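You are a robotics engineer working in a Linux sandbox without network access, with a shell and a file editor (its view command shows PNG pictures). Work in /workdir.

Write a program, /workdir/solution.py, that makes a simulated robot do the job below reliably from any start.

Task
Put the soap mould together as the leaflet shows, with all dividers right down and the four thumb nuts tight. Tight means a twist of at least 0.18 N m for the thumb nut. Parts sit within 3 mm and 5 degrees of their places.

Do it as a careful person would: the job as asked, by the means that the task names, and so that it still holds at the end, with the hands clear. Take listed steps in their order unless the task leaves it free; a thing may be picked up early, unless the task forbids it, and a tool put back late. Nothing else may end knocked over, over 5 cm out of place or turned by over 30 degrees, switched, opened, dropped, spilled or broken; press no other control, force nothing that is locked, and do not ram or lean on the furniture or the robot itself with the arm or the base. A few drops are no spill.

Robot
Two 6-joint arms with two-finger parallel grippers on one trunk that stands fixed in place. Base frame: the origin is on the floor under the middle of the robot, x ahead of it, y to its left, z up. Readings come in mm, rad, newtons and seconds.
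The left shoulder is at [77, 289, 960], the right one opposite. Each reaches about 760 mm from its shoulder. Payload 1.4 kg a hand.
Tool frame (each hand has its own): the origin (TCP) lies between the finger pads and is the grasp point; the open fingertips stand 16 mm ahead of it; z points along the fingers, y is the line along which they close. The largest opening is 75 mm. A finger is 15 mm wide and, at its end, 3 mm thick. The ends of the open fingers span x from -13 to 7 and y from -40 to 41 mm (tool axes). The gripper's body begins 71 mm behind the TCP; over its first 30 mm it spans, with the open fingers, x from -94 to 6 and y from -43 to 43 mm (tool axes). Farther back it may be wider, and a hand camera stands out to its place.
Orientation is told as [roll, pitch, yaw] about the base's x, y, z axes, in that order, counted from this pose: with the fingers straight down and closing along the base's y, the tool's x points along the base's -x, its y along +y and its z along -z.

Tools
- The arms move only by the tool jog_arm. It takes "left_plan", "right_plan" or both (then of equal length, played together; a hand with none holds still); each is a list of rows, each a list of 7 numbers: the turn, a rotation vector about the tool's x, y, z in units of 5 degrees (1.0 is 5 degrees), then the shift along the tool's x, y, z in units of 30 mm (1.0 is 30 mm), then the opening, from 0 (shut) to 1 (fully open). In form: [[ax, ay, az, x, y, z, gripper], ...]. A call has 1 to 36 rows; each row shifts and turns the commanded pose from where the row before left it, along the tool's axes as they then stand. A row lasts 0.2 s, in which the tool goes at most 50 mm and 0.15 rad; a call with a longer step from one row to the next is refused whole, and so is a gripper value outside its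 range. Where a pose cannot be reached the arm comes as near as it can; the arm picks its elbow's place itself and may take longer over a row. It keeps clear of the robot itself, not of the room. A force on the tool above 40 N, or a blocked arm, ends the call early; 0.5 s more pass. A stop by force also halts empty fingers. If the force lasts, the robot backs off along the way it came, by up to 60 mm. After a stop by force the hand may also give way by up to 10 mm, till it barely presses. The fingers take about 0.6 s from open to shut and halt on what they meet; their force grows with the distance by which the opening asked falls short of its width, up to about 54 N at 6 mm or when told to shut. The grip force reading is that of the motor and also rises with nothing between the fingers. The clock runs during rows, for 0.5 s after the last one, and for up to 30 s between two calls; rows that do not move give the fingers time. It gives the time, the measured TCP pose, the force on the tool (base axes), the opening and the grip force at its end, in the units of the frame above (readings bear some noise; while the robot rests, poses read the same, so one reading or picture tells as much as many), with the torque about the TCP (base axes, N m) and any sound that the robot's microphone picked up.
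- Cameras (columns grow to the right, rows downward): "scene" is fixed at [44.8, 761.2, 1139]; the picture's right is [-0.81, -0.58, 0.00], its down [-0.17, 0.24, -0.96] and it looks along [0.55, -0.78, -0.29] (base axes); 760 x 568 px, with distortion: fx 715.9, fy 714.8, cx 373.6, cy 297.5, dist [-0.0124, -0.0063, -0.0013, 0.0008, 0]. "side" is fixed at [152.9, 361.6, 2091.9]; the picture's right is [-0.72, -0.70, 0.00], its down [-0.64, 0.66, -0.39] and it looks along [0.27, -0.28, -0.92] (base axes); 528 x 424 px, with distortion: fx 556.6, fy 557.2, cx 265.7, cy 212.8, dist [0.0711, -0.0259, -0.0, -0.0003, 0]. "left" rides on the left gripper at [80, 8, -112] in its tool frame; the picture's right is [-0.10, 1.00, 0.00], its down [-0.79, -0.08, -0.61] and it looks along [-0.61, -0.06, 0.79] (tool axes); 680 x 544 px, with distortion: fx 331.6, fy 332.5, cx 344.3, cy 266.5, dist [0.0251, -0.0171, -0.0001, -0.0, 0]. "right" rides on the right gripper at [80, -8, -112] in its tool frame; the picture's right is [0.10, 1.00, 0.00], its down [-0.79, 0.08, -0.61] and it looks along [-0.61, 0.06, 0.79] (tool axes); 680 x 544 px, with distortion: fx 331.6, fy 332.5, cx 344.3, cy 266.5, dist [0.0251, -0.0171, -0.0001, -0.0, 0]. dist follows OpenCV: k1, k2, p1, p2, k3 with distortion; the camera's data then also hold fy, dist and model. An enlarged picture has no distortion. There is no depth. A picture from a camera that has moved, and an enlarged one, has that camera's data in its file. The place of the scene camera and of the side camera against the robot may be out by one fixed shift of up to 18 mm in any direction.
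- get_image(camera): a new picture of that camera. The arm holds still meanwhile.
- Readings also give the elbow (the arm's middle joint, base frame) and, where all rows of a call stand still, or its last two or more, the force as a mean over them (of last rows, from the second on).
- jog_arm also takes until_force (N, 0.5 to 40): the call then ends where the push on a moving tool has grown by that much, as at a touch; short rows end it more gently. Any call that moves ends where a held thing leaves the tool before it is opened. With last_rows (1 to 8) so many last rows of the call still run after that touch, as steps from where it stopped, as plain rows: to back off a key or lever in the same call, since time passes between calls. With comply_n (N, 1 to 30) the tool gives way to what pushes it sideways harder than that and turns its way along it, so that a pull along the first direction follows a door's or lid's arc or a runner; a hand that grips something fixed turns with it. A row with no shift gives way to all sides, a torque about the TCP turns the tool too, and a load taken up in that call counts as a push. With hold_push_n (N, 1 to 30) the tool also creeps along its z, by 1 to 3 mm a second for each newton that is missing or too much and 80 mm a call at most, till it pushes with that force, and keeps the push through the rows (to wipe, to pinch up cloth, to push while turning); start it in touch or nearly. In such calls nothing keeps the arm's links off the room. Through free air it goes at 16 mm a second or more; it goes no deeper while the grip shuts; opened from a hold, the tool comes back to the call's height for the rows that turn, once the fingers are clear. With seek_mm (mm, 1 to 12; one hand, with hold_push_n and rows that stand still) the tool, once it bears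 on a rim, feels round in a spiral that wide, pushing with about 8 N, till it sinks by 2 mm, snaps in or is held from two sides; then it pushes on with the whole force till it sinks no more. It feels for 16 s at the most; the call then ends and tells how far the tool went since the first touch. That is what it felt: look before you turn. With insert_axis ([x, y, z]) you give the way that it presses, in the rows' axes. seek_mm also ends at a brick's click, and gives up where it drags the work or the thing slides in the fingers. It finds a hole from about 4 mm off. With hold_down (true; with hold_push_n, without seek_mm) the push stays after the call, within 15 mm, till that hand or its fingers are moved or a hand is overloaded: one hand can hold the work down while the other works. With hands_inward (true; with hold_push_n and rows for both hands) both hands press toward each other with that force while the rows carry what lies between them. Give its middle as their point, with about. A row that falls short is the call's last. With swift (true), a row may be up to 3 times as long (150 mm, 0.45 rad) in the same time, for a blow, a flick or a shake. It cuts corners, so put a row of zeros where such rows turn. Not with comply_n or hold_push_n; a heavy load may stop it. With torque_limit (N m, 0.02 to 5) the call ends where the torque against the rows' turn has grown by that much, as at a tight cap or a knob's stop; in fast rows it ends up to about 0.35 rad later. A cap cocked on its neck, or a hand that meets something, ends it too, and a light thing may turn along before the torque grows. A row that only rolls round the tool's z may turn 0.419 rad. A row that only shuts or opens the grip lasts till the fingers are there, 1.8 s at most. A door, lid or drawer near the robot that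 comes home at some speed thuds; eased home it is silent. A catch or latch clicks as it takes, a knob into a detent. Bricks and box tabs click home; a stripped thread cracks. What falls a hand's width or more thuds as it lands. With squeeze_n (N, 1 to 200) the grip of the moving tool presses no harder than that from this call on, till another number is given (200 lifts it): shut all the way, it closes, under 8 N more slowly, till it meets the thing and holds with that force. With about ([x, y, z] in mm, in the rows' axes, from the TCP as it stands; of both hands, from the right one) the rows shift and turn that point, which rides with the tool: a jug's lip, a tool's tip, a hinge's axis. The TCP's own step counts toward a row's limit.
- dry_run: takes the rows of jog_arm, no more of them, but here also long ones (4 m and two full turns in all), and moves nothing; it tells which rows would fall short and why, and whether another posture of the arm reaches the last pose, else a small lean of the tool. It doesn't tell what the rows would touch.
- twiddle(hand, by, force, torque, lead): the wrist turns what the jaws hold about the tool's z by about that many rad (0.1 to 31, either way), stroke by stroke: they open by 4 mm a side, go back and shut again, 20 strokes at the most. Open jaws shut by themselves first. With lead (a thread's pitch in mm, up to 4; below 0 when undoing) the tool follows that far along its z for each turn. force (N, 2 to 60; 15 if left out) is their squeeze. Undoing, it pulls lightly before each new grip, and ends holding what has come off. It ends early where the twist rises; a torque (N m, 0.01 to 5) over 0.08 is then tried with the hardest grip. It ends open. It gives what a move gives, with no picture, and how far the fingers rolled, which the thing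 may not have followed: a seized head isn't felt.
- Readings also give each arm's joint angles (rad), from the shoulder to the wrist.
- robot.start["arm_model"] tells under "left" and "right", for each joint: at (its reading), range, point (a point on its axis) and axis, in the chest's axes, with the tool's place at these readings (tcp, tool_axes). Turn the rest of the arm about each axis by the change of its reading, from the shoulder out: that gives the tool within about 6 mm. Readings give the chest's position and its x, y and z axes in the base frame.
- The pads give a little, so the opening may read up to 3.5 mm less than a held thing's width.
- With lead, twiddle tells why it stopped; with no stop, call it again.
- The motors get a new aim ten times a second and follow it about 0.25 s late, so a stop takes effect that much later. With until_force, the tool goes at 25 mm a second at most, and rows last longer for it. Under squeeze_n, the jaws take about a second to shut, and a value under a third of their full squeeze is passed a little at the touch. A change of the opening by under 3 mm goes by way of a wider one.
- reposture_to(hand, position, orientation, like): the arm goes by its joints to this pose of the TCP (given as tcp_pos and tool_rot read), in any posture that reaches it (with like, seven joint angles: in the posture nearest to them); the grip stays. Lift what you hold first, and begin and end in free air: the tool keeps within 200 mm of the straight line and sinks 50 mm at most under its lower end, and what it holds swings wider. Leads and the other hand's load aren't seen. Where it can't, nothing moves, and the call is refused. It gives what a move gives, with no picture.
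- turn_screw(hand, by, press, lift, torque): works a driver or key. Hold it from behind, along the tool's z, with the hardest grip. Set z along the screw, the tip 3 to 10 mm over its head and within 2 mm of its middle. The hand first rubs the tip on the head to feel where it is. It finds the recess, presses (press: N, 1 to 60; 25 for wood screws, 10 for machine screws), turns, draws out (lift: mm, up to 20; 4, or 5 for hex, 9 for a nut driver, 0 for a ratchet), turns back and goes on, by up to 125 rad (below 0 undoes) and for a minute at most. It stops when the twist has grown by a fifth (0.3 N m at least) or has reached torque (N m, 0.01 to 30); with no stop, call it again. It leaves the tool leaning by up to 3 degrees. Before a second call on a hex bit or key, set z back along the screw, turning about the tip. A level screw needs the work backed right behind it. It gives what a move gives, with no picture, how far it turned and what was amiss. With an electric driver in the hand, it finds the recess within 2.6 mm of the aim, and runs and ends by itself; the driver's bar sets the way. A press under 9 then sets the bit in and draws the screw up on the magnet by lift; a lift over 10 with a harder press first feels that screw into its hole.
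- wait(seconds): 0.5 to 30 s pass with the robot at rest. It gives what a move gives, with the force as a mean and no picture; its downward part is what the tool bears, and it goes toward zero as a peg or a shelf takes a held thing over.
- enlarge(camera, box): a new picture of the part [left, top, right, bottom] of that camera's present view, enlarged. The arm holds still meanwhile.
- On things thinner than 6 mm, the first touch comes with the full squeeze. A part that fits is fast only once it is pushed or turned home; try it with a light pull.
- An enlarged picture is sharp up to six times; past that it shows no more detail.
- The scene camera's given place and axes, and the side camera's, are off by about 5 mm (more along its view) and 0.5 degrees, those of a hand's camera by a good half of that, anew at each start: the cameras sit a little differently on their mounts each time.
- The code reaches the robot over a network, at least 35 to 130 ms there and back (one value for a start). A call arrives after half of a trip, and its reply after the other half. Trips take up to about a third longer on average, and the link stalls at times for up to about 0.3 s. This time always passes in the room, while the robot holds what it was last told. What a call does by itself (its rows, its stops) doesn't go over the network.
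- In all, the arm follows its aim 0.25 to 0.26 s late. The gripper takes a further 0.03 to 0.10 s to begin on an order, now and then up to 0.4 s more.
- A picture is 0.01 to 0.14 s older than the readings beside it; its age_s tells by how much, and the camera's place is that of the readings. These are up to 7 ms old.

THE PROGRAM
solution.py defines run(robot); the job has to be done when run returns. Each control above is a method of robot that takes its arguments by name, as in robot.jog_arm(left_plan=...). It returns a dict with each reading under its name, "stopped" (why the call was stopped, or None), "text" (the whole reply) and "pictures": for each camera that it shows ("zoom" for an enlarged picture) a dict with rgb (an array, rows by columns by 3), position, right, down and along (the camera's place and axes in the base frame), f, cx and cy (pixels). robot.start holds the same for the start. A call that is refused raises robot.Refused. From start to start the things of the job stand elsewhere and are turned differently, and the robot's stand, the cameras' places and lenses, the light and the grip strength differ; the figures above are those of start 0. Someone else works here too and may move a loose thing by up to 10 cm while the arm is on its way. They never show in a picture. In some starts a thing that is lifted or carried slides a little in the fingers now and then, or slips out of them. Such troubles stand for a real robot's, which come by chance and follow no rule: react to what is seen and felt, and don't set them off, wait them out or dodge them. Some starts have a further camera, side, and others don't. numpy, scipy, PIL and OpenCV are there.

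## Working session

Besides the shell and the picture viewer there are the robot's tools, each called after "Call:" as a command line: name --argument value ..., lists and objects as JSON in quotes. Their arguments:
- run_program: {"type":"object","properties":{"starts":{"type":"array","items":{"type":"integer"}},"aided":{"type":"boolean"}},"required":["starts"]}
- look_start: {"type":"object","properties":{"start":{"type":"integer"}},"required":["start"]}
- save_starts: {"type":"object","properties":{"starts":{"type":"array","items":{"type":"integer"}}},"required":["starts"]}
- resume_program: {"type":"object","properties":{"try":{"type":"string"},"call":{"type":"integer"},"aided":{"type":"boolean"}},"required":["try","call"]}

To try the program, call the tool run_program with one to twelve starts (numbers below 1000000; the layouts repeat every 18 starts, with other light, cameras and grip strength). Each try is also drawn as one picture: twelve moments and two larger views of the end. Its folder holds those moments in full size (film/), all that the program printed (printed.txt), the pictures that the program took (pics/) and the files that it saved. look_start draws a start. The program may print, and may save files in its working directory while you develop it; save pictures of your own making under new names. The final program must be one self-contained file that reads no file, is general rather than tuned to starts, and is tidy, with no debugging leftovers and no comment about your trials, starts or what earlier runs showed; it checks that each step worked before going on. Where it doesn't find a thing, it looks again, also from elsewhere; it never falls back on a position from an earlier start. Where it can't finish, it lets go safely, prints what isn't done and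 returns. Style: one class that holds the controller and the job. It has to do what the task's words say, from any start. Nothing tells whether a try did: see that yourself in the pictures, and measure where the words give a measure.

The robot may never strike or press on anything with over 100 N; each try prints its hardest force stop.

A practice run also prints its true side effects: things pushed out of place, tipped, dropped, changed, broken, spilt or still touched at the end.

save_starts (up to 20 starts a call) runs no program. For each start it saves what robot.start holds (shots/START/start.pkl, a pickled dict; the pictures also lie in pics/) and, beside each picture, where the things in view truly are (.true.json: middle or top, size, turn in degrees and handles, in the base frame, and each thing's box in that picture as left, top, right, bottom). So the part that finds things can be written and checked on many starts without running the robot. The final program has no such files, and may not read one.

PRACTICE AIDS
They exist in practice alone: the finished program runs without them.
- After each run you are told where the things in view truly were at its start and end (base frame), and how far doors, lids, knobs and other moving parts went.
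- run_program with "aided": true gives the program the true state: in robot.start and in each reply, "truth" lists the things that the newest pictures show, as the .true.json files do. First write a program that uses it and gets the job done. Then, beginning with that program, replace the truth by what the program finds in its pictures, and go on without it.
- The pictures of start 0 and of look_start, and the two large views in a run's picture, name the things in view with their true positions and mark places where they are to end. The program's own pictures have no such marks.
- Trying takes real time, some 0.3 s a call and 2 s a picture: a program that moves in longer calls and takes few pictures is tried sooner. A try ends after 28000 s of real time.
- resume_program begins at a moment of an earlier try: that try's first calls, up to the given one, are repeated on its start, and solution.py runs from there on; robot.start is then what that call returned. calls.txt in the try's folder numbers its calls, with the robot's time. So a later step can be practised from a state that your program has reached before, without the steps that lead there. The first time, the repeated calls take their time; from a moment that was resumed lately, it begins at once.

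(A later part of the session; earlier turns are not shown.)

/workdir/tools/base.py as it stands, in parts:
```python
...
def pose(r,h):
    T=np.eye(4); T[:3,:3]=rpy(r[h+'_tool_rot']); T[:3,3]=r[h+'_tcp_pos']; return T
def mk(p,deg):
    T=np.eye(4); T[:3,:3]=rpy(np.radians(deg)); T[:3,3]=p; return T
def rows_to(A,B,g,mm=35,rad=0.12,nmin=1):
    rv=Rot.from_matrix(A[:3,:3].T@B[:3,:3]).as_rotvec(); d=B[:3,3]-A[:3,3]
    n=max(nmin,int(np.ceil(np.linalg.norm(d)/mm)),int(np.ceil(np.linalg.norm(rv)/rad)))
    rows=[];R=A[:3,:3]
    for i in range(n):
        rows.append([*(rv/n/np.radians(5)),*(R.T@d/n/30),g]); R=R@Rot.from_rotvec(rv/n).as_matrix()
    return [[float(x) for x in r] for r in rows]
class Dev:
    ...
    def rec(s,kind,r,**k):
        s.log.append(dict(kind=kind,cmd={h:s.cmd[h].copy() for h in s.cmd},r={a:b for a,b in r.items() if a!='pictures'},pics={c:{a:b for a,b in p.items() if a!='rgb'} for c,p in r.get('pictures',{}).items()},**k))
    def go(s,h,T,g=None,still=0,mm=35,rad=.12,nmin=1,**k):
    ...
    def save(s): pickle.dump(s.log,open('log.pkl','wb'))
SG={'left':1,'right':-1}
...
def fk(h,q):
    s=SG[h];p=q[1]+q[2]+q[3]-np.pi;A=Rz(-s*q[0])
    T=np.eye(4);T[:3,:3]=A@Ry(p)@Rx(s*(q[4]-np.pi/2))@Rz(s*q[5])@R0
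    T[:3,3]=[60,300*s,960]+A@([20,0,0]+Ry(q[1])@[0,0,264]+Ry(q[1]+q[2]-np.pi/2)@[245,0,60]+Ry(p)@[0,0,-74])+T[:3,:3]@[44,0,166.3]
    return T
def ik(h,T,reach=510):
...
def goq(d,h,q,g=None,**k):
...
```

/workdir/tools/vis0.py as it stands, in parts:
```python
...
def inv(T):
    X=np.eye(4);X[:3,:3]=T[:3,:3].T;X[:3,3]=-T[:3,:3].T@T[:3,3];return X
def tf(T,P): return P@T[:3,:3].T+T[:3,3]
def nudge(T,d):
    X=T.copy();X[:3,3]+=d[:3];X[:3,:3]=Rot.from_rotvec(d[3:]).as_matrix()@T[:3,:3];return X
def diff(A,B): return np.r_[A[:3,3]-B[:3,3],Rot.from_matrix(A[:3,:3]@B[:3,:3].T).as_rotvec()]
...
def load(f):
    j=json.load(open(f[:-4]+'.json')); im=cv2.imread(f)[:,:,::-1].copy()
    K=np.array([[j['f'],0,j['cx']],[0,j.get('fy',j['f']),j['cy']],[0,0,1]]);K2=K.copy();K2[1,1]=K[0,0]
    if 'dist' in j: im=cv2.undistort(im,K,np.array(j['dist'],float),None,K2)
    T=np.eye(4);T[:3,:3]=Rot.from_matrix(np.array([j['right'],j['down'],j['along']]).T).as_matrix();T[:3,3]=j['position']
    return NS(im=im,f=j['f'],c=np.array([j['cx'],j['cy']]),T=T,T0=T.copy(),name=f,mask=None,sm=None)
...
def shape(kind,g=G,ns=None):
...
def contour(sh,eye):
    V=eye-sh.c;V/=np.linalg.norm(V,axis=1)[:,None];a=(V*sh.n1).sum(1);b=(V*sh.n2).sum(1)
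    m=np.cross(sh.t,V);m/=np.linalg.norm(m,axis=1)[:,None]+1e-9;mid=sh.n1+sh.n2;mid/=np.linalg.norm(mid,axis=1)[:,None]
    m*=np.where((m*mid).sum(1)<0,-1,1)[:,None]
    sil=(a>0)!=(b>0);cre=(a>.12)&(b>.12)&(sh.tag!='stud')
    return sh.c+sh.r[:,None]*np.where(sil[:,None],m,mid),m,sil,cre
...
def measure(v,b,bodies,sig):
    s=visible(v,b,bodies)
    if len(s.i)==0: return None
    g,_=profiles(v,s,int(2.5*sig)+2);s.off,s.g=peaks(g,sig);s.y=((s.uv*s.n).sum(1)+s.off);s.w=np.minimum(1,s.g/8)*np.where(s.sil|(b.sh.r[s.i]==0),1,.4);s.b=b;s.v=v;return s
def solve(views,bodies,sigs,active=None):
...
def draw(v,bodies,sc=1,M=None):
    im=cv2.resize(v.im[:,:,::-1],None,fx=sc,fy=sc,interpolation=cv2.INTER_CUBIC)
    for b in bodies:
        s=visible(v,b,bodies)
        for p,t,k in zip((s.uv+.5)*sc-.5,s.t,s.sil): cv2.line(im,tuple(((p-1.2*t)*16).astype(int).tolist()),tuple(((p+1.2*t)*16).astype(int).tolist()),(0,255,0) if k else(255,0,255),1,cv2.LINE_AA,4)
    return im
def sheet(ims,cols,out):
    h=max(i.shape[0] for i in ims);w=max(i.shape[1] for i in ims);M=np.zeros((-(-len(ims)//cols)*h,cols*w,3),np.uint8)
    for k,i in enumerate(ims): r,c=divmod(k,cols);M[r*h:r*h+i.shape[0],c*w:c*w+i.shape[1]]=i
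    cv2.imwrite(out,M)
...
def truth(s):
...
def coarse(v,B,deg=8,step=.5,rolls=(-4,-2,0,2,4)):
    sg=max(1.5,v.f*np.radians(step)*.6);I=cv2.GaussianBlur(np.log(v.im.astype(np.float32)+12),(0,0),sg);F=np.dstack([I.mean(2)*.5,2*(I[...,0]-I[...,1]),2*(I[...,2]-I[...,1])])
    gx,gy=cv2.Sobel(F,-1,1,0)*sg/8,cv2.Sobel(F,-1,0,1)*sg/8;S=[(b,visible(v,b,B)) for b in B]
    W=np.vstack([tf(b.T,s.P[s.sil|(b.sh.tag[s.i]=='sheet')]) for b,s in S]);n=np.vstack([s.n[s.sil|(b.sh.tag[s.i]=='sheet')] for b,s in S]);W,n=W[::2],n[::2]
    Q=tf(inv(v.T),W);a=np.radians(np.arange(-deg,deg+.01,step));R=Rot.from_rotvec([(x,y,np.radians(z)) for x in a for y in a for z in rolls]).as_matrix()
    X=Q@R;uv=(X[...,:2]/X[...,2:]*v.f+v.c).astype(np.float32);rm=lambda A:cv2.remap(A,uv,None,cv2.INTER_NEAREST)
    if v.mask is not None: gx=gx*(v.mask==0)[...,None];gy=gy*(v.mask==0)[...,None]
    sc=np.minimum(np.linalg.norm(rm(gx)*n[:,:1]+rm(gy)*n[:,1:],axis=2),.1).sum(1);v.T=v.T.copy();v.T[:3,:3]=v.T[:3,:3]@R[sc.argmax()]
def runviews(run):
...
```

View /workdir/v/a.png

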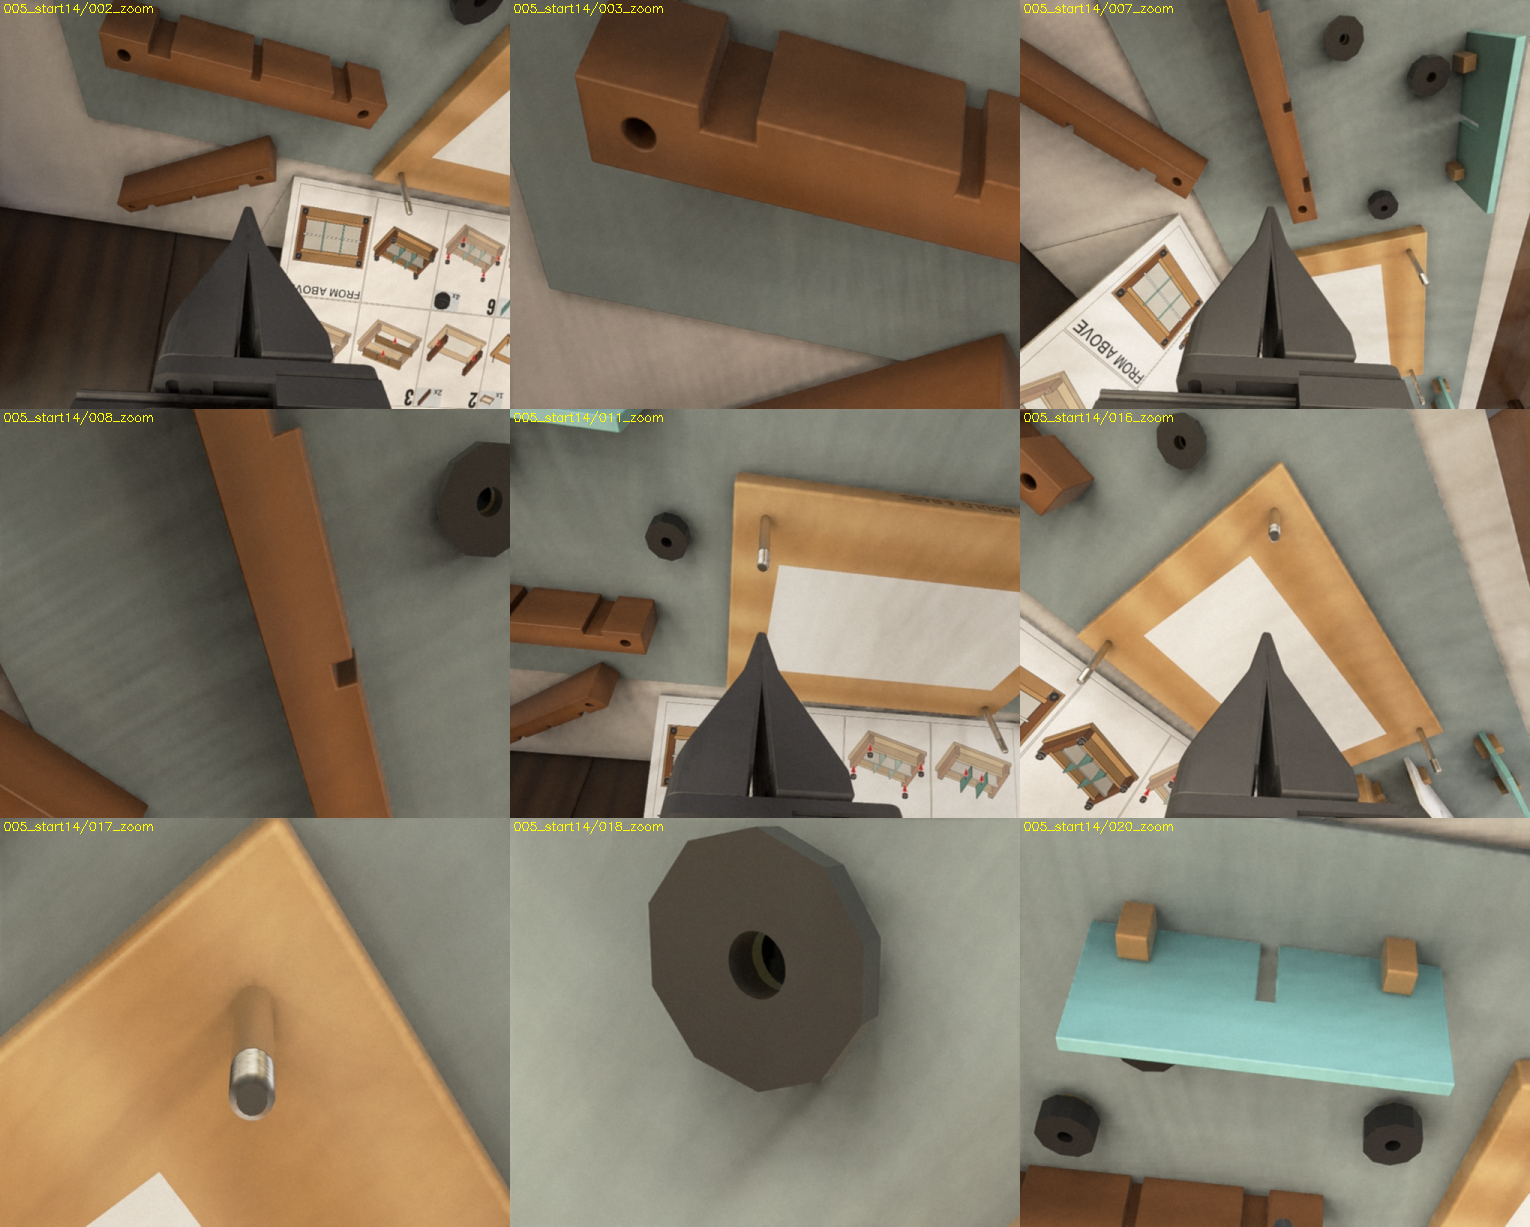

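View /workdir/v/b.png

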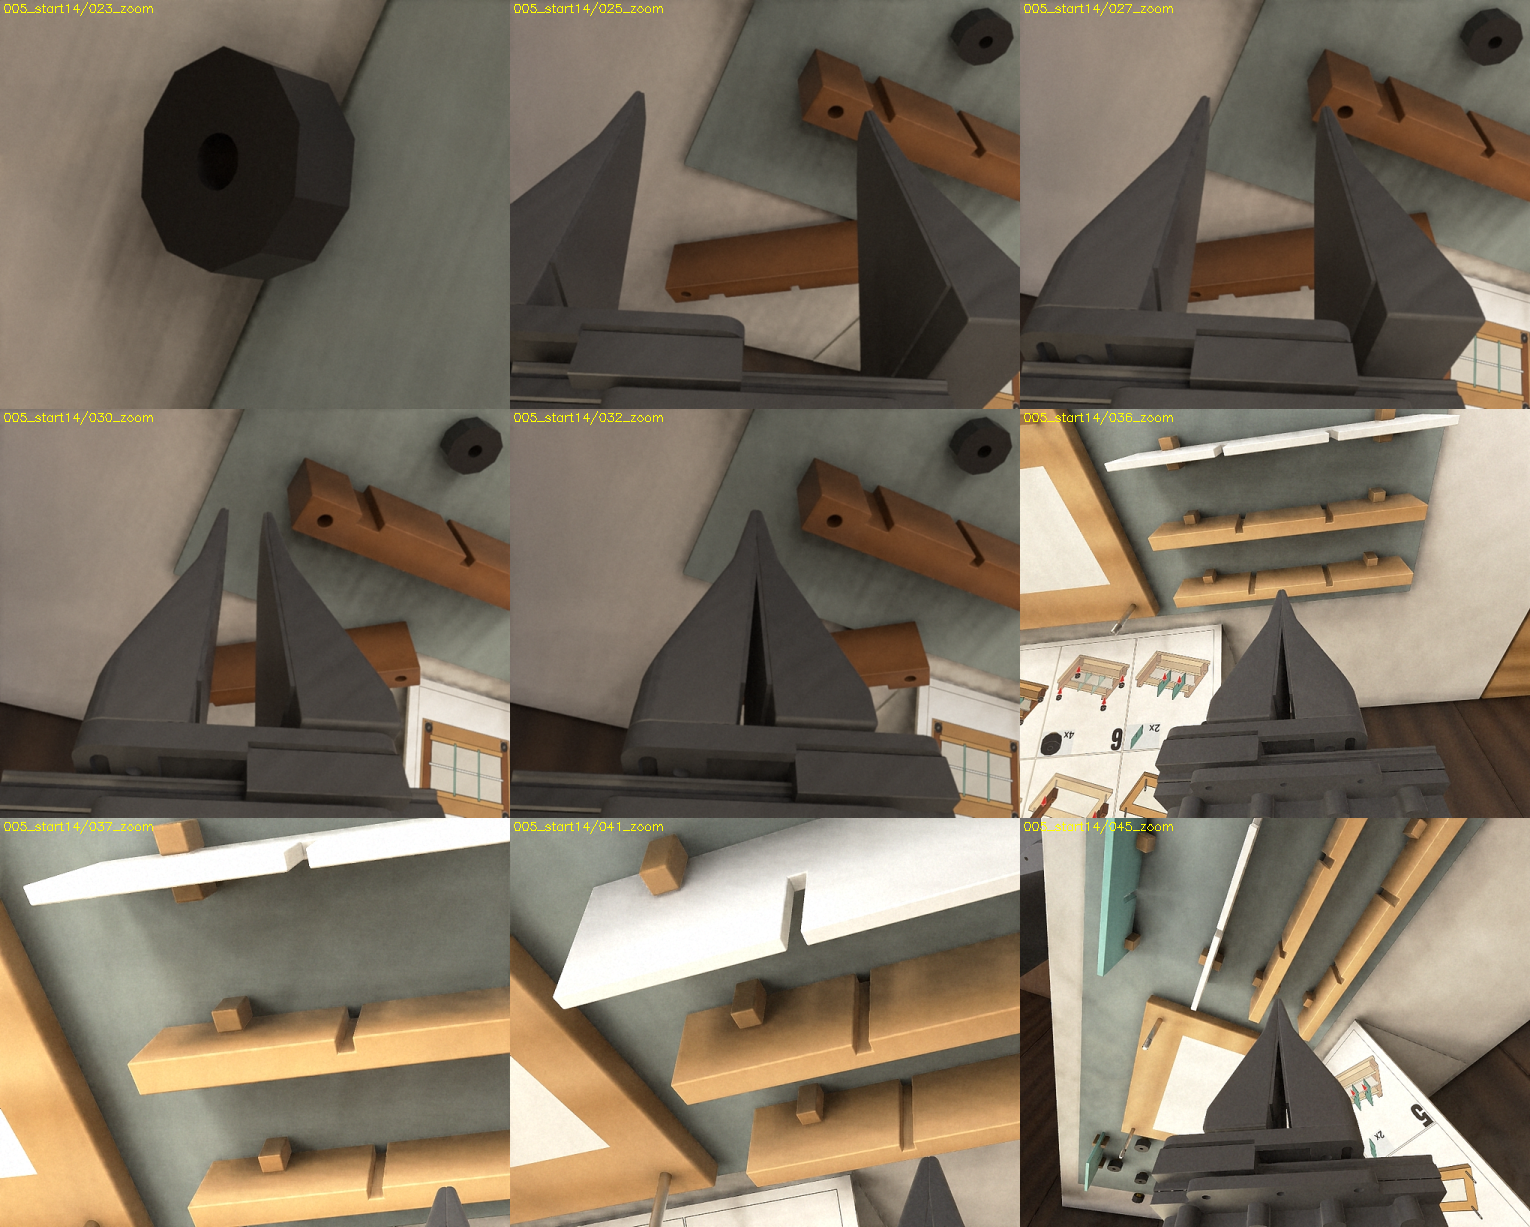

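View /workdir/v/c.png

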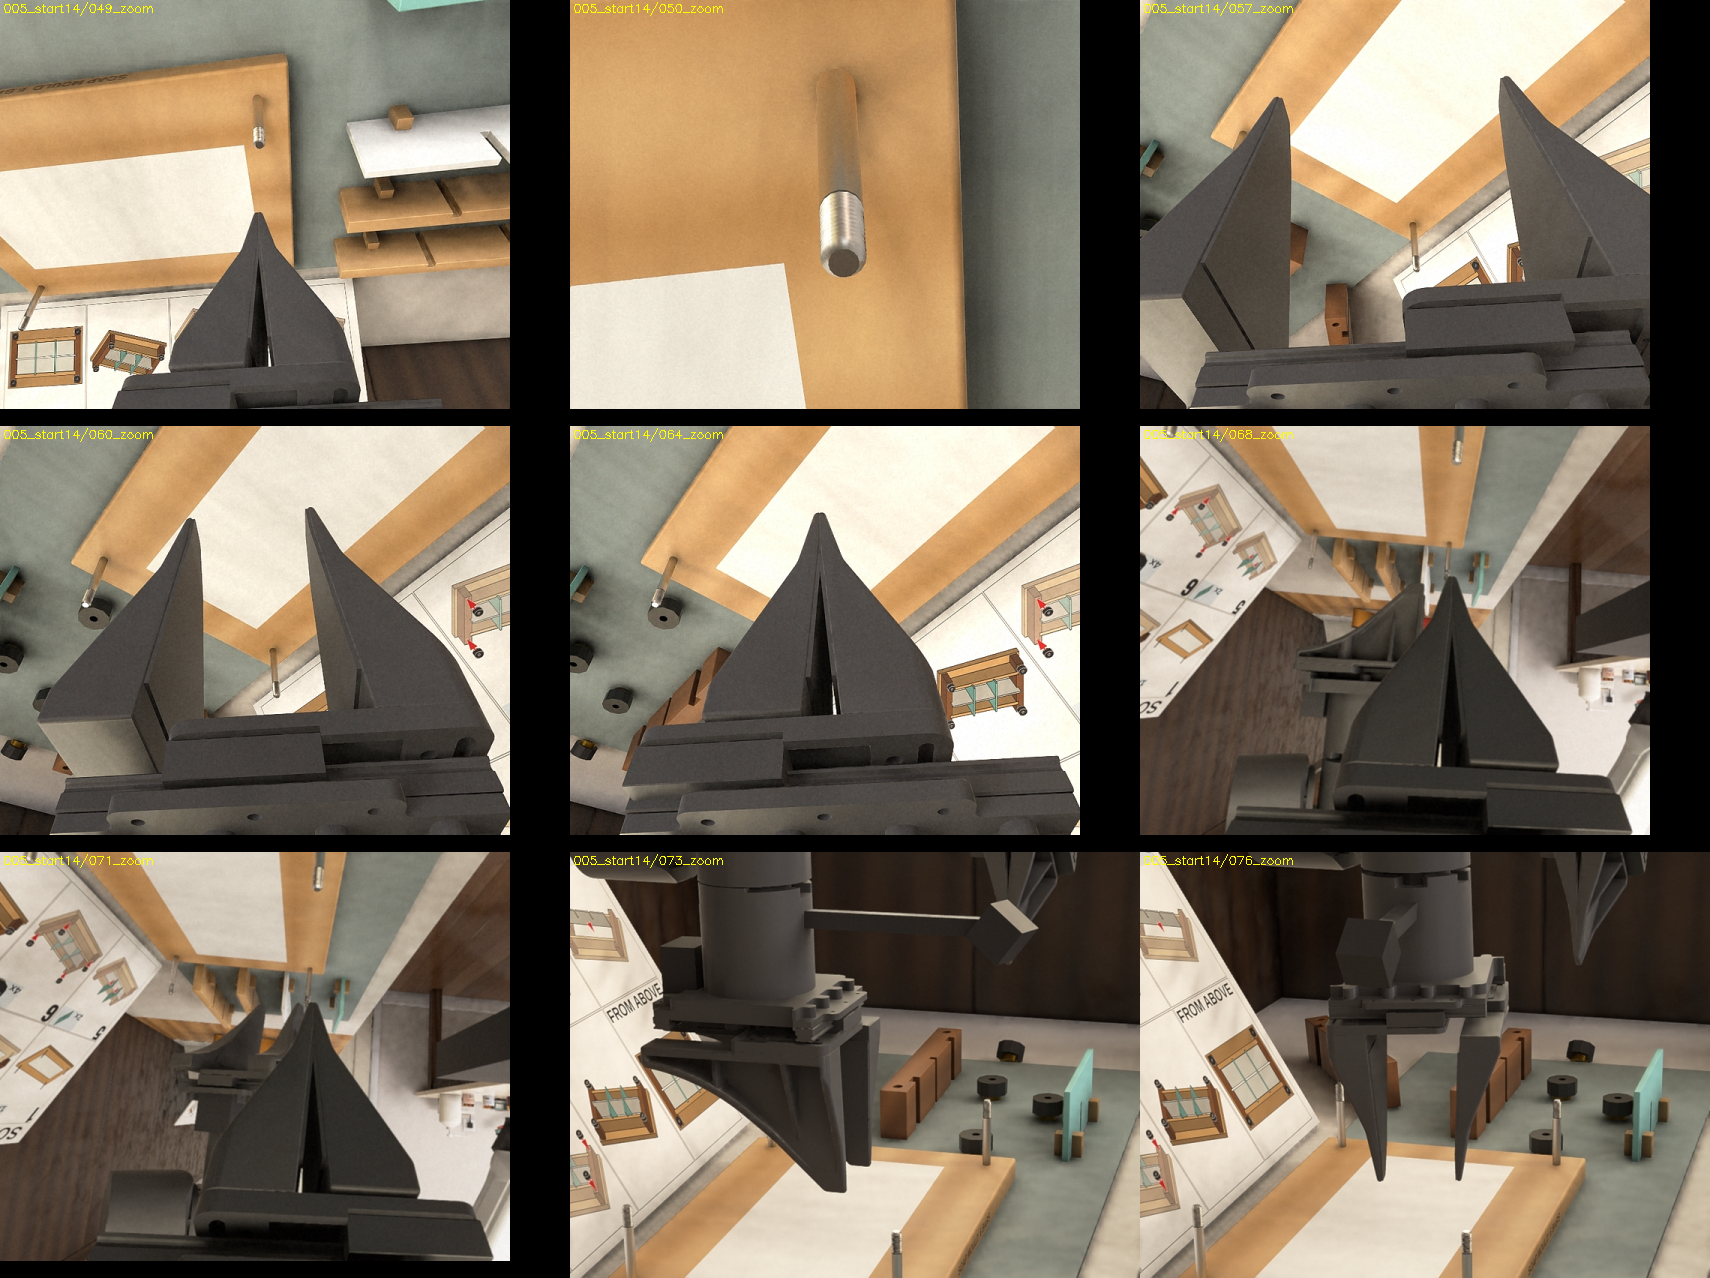

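```bash
cd /workdir; cat > tools/geo5.py <<'E'
import sys;sys.path.insert(0,'tools')
from vis0 import *
V=runviews('runs/005_start14')
CAL={'left':([10,-2,9,-24,48,29],[-3,0,2]),'right':([10,3,15,60,43,27],[16,2,-3])}
V=[v for v in V if v.cam in SG and int(v.name[-12:-9]) not in(25,27,30,32,57,60,62,64,68,71,23)]
B=truth(14)
for b in B:
    if b.kind=='nut': b.sd[5]=.05
for v in V:
    T=fk(v.cam,v.q+np.array(CAL[v.cam][0])*1e-3);T[:3,3]+=CAL[v.cam][1]
    v.T=T@inv(v.tool)@v.T0;v.T0=v.T.copy();v.sd=np.array([5,5,5,.03,.03,.03])
# groups sharing a pose
groups={}
for v in V: groups.setdefault(id(v.e),[]).append(v)
for g in groups.values():
    v=min(g,key=lambda v:v.f);print(v.name,v.f)
    k=v.f/400
    coarse(v,[b for b in B if b.kind!='nut'],deg=2.5,step=.25,rolls=(-1,0,1))
    for b in B: b.keep=b.sd;b.sd=None
    solve([v],B,[4*k,3*k,2*k,1.5*k,1.2*k])
    for b in B: b.sd=b.keep
    for u in g:
        if u is not v:
            D=inv(v.T0)@u.T0;u.T=v.T@D;u.D=D;u.lead=v
pickle.dump([(v.name,v.T) for v in V],open('v/p5.pkl','wb'))
sheet([draw(v,B) for v in V[:12]],3,'v/a.png');sheet([draw(v,B) for v in V[12:]],3,'v/b.png')
print(len(V))
E
python3 tools/geo5.py; python3 -c "
import cv2
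for n in 'ab':
    i=cv2.imread(f'v/{n}.png');print(i.shape);cv2.imwrite(f'v/{n}.png',cv2.resize(i,None,fx=.75,fy=.75,interpolation=cv2.INTER_AREA))"
```

```text
runs/005_start14/pics/002_zoom.png 398.7
runs/005_start14/pics/007_zoom.png 398.7
runs/005_start14/pics/011_zoom.png 433.2
runs/005_start14/pics/016_zoom.png 433.2
runs/005_start14/pics/020_zoom.png 863.6
runs/005_start14/pics/036_zoom.png 364.5
runs/005_start14/pics/040_zoom.png 363.9
runs/005_start14/pics/045_zoom.png 364.5
runs/005_start14/pics/049_zoom.png 433.2
runs/005_start14/pics/053_zoom.png 433.2
26
(2180, 2040, 3)
(2725, 2040, 3)
```

View /workdir/v/a.png

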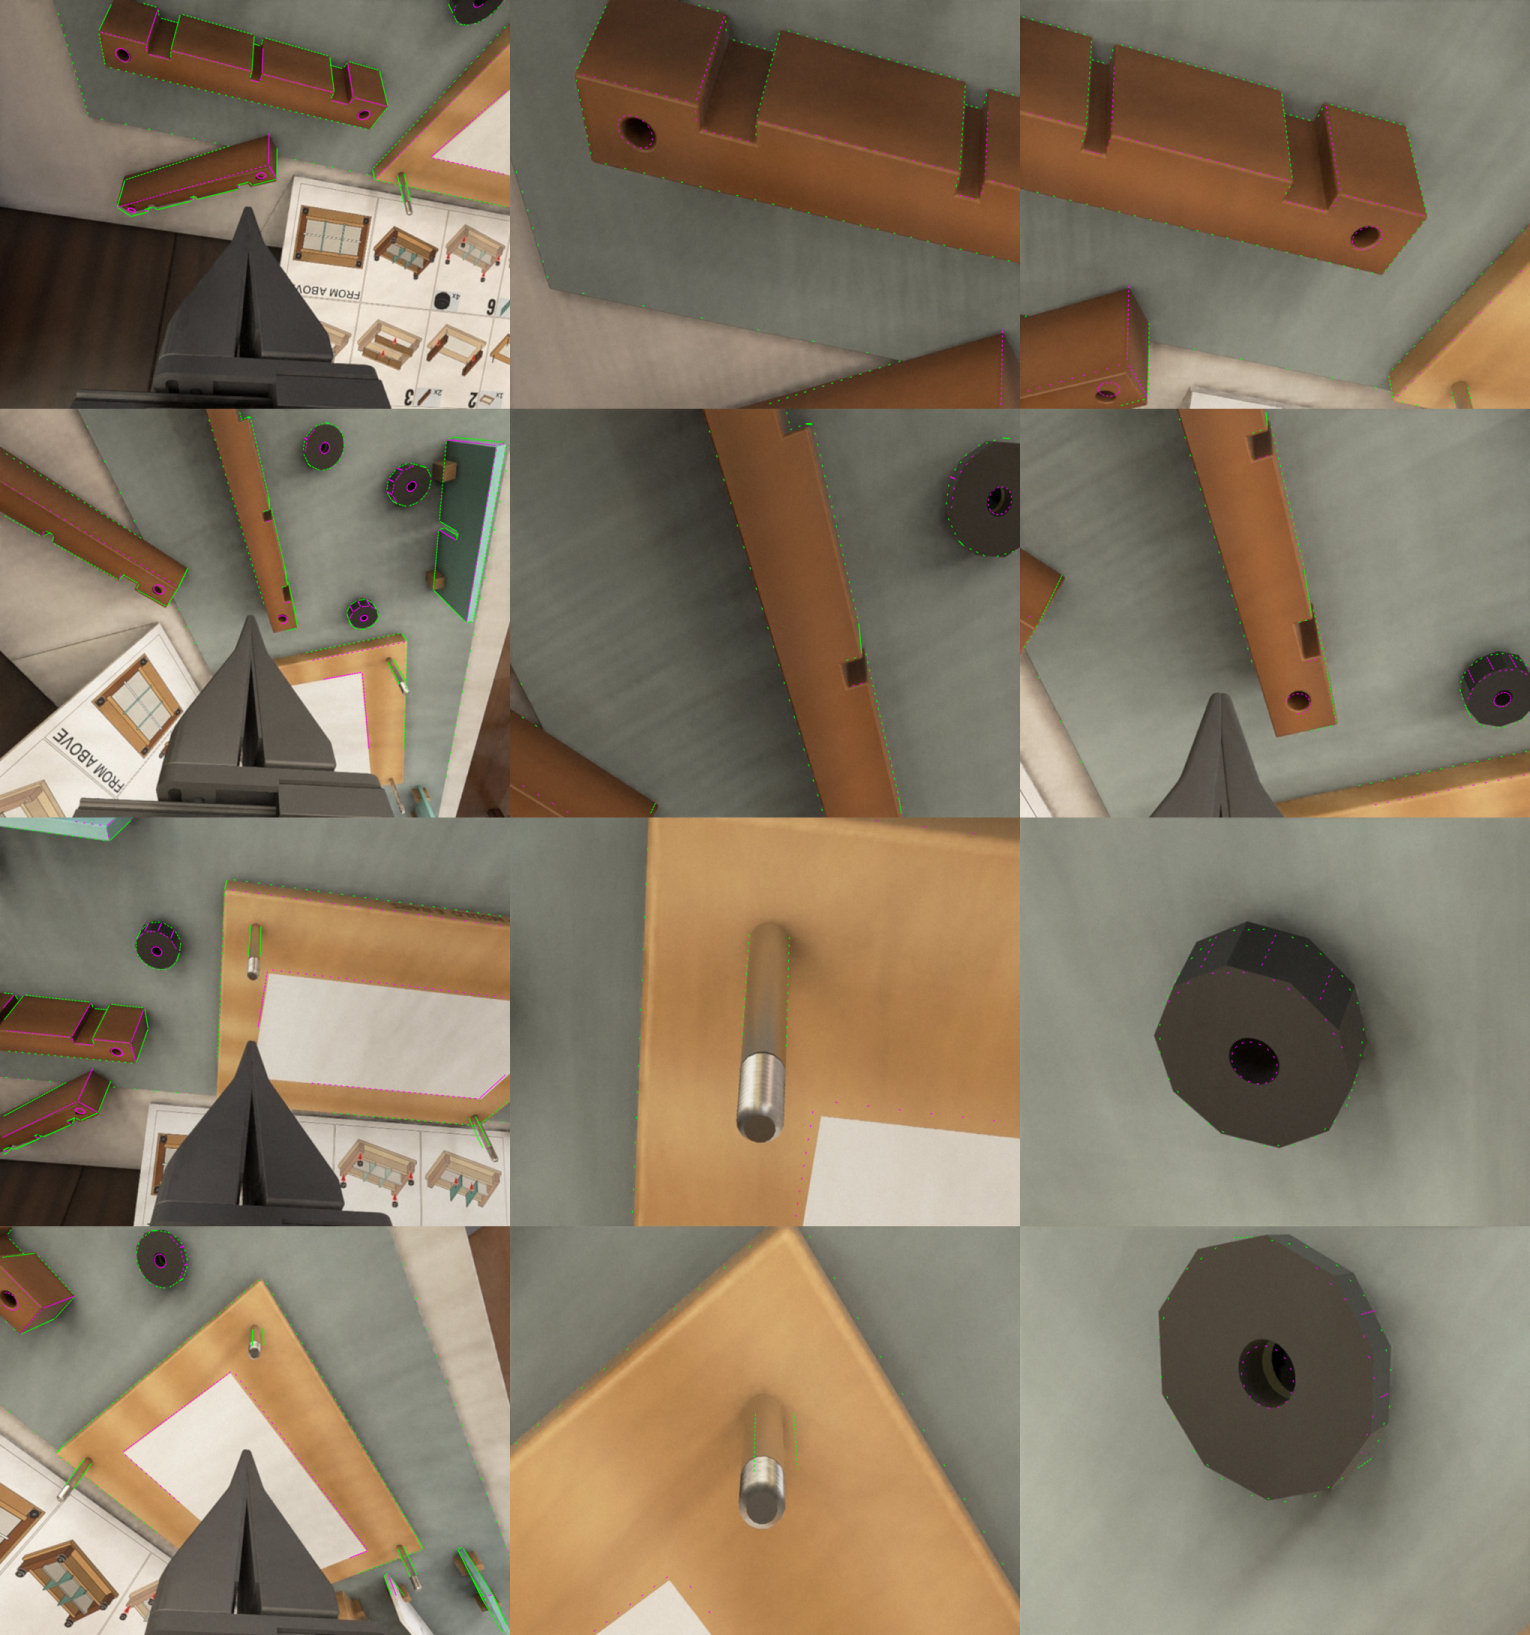

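```bash
cd /workdir; cat > tools/geo6.py <<'E'
import sys;sys.path.insert(0,'tools')
from vis0 import *
import vis0
V=runviews('runs/005_start14');P5=dict(pickle.load(open('v/p5.pkl','rb')))
V=[v for v in V if v.name in P5]
B=truth(14)
for b in B:
    if b.kind=='nut': b.sd[5]=.3
    if b.t['tilt']: b.sd=np.array([1,1,1,.1,.1,.02])
    else: b.sd[3:5]=.001
B=[b for b in B if not(b.kind=='nut' and b.t['tilt'])]
groups={}
for v in V: v.T=P5[v.name];groups.setdefault(id(v.e),[]).append(v)
GR=list(groups.values())
for k,g in enumerate(GR):
    for v in g: v.k=k
g=dict(G);g.update(shl=109,shw=54)
keys=[k for k in g if k not in('pw','ph','pg','bt','eh','bol','bow','cr')]
g0=dict(g)
def setg():
    for b in B:
        b.sh=shape(b.kind,g);b.ds={}
        for k in keys:
            s=shape(b.kind,{**g,k:g[k]+.01},b.sh.ns)
            if abs(s.c-b.sh.c).max()>1e-6 or abs(s.r-b.sh.r).max()>1e-6: b.ds[k]=s
nv=6*len(GR);nb=6*len(B);n=nv+nb+len(keys)
for it,mm in enumerate([1.5,1.2,1,.8,.6,.5,.4,.3,.3,.25,.25,.25]):
    setg();H=np.zeros((n,n));r=np.zeros(n);E=[]
    for v in V:
        sig=max(1,mm*v.f/230)
        for ib,b in enumerate(B):
            m=measure(v,b,B,sig)
            if m is None: continue
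            W=tf(b.T,m.P);Q=tf(inv(v.T),W);a=(np.c_[m.n,-(m.n*Q[:,:2]).sum(1)/Q[:,2]]*(v.f/Q[:,2:]))@v.T[:3,:3].T
            Jm=np.zeros((len(W),n));Jm[:,6*v.k:6*v.k+6]=-np.c_[a,np.cross(W-v.T[:3,3],a)];Jm[:,nv+6*ib:nv+6*ib+6]=np.c_[a,np.cross(W-b.T[:3,3],a)]
            eye=tf(inv(b.T),v.T[None,:3,3])[0]
            for k,s in b.ds.items(): Jm[:,nv+nb+keys.index(k)]=((contour(s,eye)[0][m.i]-m.P)@b.T[:3,:3].T*a).sum(1)/.01
            s=max(.4,sig*.5);w=m.w/(1+(m.off/s)**2)**2/(2*s)**2;H+=Jm.T@(Jm*w[:,None]);r+=Jm.T@(w*m.off);E+=list(abs(m.off[m.w>.5])*230/v.f)
    for ib,b in enumerate(B):
        k=slice(nv+6*ib,nv+6*ib+6);H[k,k]+=np.diag(1/b.sd**2);r[k]+=diff(b.T0,b.T)/b.sd**2
    H[:nv,:nv]+=np.diag(np.tile(1/np.array([9,9,9,.05,.05,.05])**2,len(GR)))
    for i,k in enumerate(keys):
        sd=.1 if k in('bl','bw','el','sl','ll','kl') else 2;H[nv+nb+i,nv+nb+i]+=1/sd**2;r[nv+nb+i]+=(g0[k]-g[k])/sd**2
    d=np.linalg.solve(H,r)
    for v in V: v.T=nudge(v.T,d[6*v.k:6*v.k+6])
    for ib,b in enumerate(B): b.T=nudge(b.T,d[nv+6*ib:nv+6*ib+6])
    for i,k in enumerate(keys): g[k]+=d[nv+nb+i]
    for k in('br','er','srr','dr'): g[k]=max(g[k],.01)
    print(it,np.median(E))
C=np.sqrt(np.diag(np.linalg.inv(H)))[nv+nb:]
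print(' '.join(f'{k}={g[k]:.2f}({c:.2f})' for k,c in zip(keys,C)))
for b in B: print(b.kind,diff(b.T,b.T0).round(3))
pickle.dump(([(v.name,v.T) for v in V],[(b.kind,b.T) for b in B],g),open('v/p6.pkl','wb'))
setg()
pick=[v for v in V if int(v.name[-12:-9]) in(3,12,17,20,37,41,46,50,54)]
sheet([draw(v,B) for v in pick],3,'v/a.png')
E
python3 tools/geo6.py
```

```text
0 0.2092650212709533
1 0.130036212176885
2 0.11001522151754708
3 0.09821793342977558
4 0.08969737311667716
5 0.08446899854003681
6 0.08127799916916954
7 0.07713420911907987
8 0.07557654679230374
9 0.07435802046969767
10 0.07277961384544288
11 0.07216679356427053
bl=139.95(0.06) bw=99.91(0.06) br=1.29(0.13) shl=109.01(0.07) shw=53.67(0.05) sx=121.01(0.07) sy=82.03(0.06) sr=2.95(0.02) sh=50.00(2.00) el=94.93(0.06) ew=10.93(0.04) er=0.87(0.10) hx=81.89(0.08) hy=0.27(0.07) hr=3.80(0.04) g1=60.42(0.05) g1w=12.92(0.09) g1d=6.02(0.06) g2w=6.03(0.08) sl=115.42(0.06) sw=5.81(0.04) srr=0.53(0.11) sg=37.46(0.03) sgw=6.06(0.06) sgd=4.95(0.09) ll=115.52(0.07) dw=2.48(0.02) dh=28.01(0.07) dr=0.64(0.10) lg=37.49(0.04) lgw=5.94(0.08) lgd=27.82(0.51) kl=58.98(0.06) kgw=6.24(0.11) kgd=28.96(0.26) nr=12.98(0.03) nh=12.29(0.14) nhr=3.14(0.03)
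long [ 0.075 -0.244 -0.217 -0.    -0.001  0.004]
base [ 0.187 -0.012  0.741  0.     0.001  0.003]
end [-0.043  0.073  0.079 -0.     0.     0.002]
end [-0.521 -0.176 -0.455  0.004  0.051 -0.007]
board [ 0.07  -0.08   0.083 -0.    -0.001  0.003]
side [-0.008 -0.072 -0.069  0.     0.     0.004]
side [-0.037  0.194 -0.034  0.     0.     0.005]
short [ 0.176  0.088 -0.063  0.     0.     0.002]
short [-0.167  0.588  0.293  0.    -0.     0.003]
nut [ 0.018 -0.243 -0.201  0.     0.     0.255]
nut [-0.279 -0.169 -0.285 -0.    -0.     0.182]
nut [ 0.138 -0.08  -0.286  0.     0.    -0.307]
```

View /workdir/v/a.png

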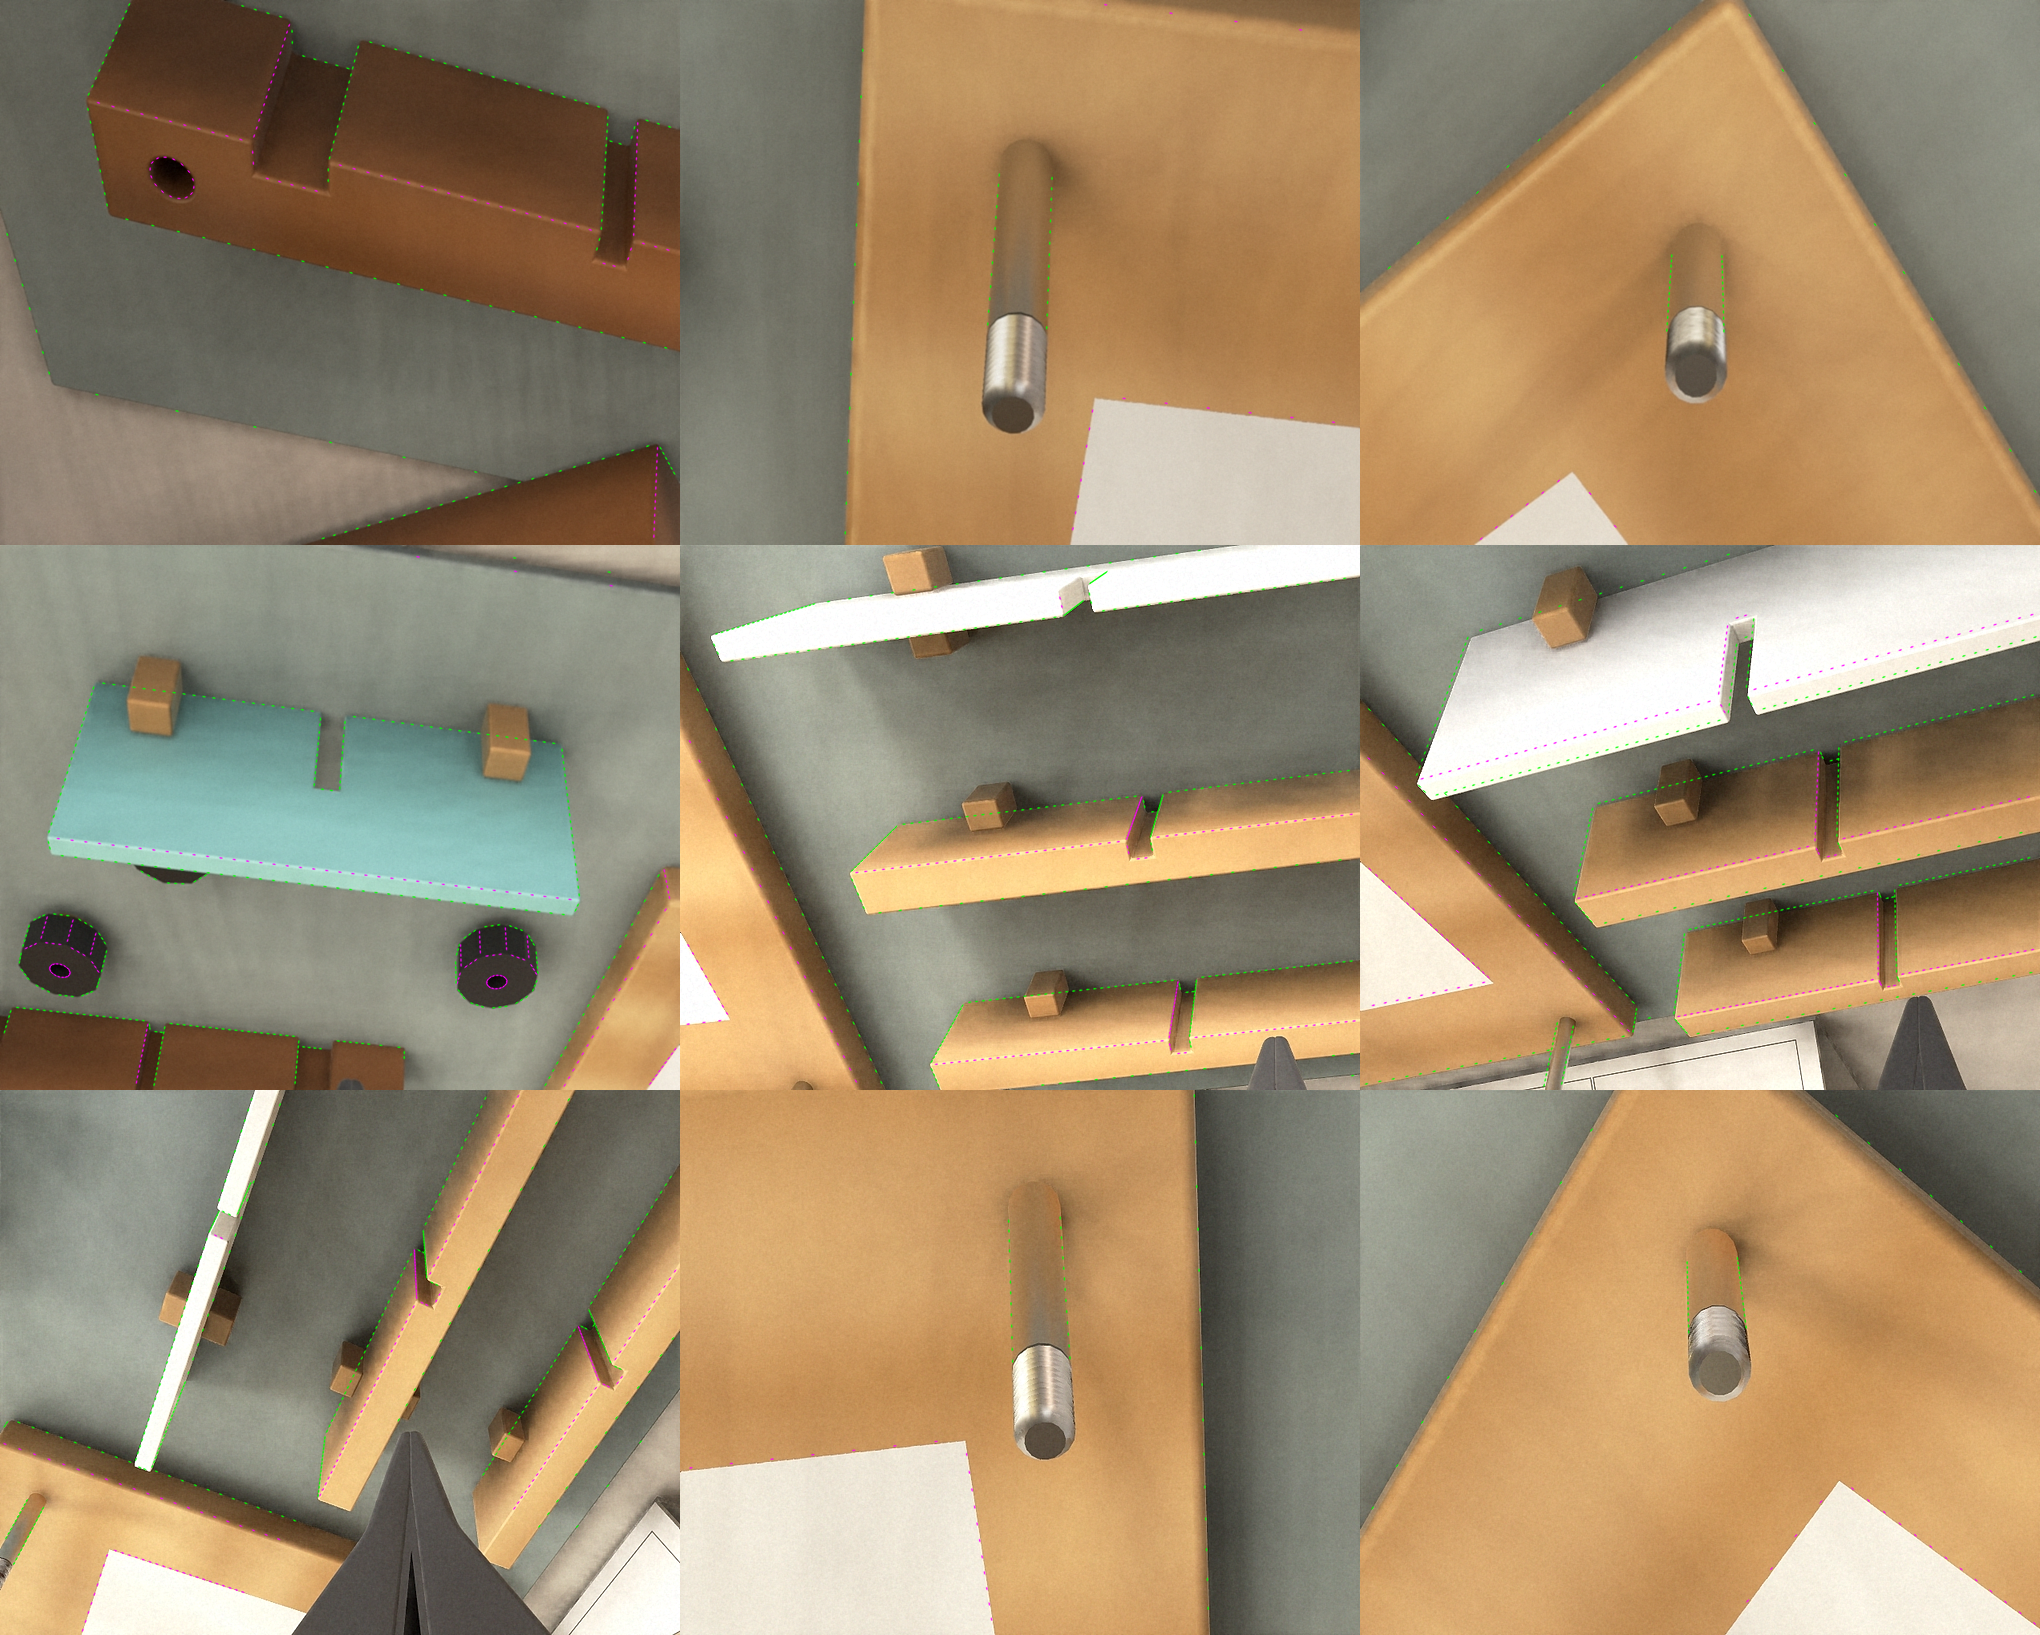

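```bash
cd /workdir
cat tools/base.py > solution.py; cat >> solution.py <<'E'
np.set_printoptions(suppress=True,linewidth=200,precision=1)
DP=np.array([8,33,18,15,13,13])*1e-3;DM=-np.array([8,22,18,15,13,13])*1e-3
def path(d,h,Q,**k):
    rows=[];A=d.cmd[h]
    for q in Q: B=fk(h,q);rows+=rows_to(A,B,d.g[h],45,.14);A=B
    r=d.r.jog_arm(**{h+'_plan':rows},**k);d.cmd[h]=A;d.last=r;d.rec('jog',r,hand=h,qc=Q[-1]);return r
def qm(d,h): return ik(h,pose(d.last,h),516)
def run(robot):
    d=Dev(robot);h='right';rng=np.random.default_rng(0)
    for n,T in enumerate([mk([430,-30,850],[0,0,0]),mk([440,-30,850],[0,-10,80]),mk([400,-130,850],[0,0,-40]),mk([480,-100,840],[0,-20,10])]):
        q=ik(h,T);goq(d,h,q)
        for mode in range(3):
            b=DP.copy();print('target',n,'mode',mode)
            for it in range(4):
                qt=q+rng.normal(0,.002,6);a=[.012,.012,.025][mode];back=qt-a+DM
                path(d,h,[back]*2+[[qt+b],[qt+b-.012,qt+b-.008,qt+b-.004,qt+b],[qt+b]][mode]+[qt+b])
                e=qm(d,h)-qt;print('  e',e*1e3,'xyz',pose(d.last,h)[:3,3]-fk(h,qt)[:3,3],'b',b*1e3,'F',d.last[h+'_force']);b-=e*(1 if it==0 else .5)
        for k in range(1,5):
            x=qt+b;x[1]+=.004*k;path(d,h,[x]);print('  plunge',k*4,(qm(d,h)-qt)*1e3)
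    d.g[h]=0;goq(d,h,ik(h,mk([370,-260,800],[0,0,0])),still=3)
    r=d.go(h,mk([370,-260,740],[0,0,0]),mm=5,until_force=8);print(r['text'][:700]);print(pose(r,h)[:3,3])
    for i in range(3):
        r=robot.jog_arm(right_plan=[[0,0,0,0,0,0,0]]*2 if i==0 else[[0,0,0,0,0,-1,0]]);print(r['right_tcp_pos'],r['right_tool_rot'],r['right_force'])
    r=robot.reposture_to(hand=h,position=[370,-260,830],orientation=[0,0,0]);print(r['text'][:300],r['right_tcp_pos'],r['right_tool_rot'],r['time_s'])
    d.cmd[h]=mk([370,-260,830],[0,0,0])
    for z in(780,770,765,760,755,750,745,740,730,800):d.go(h,mk([370,-260,z],[0,0,0]))
    d.save()
E
```

```text
(no output)
```

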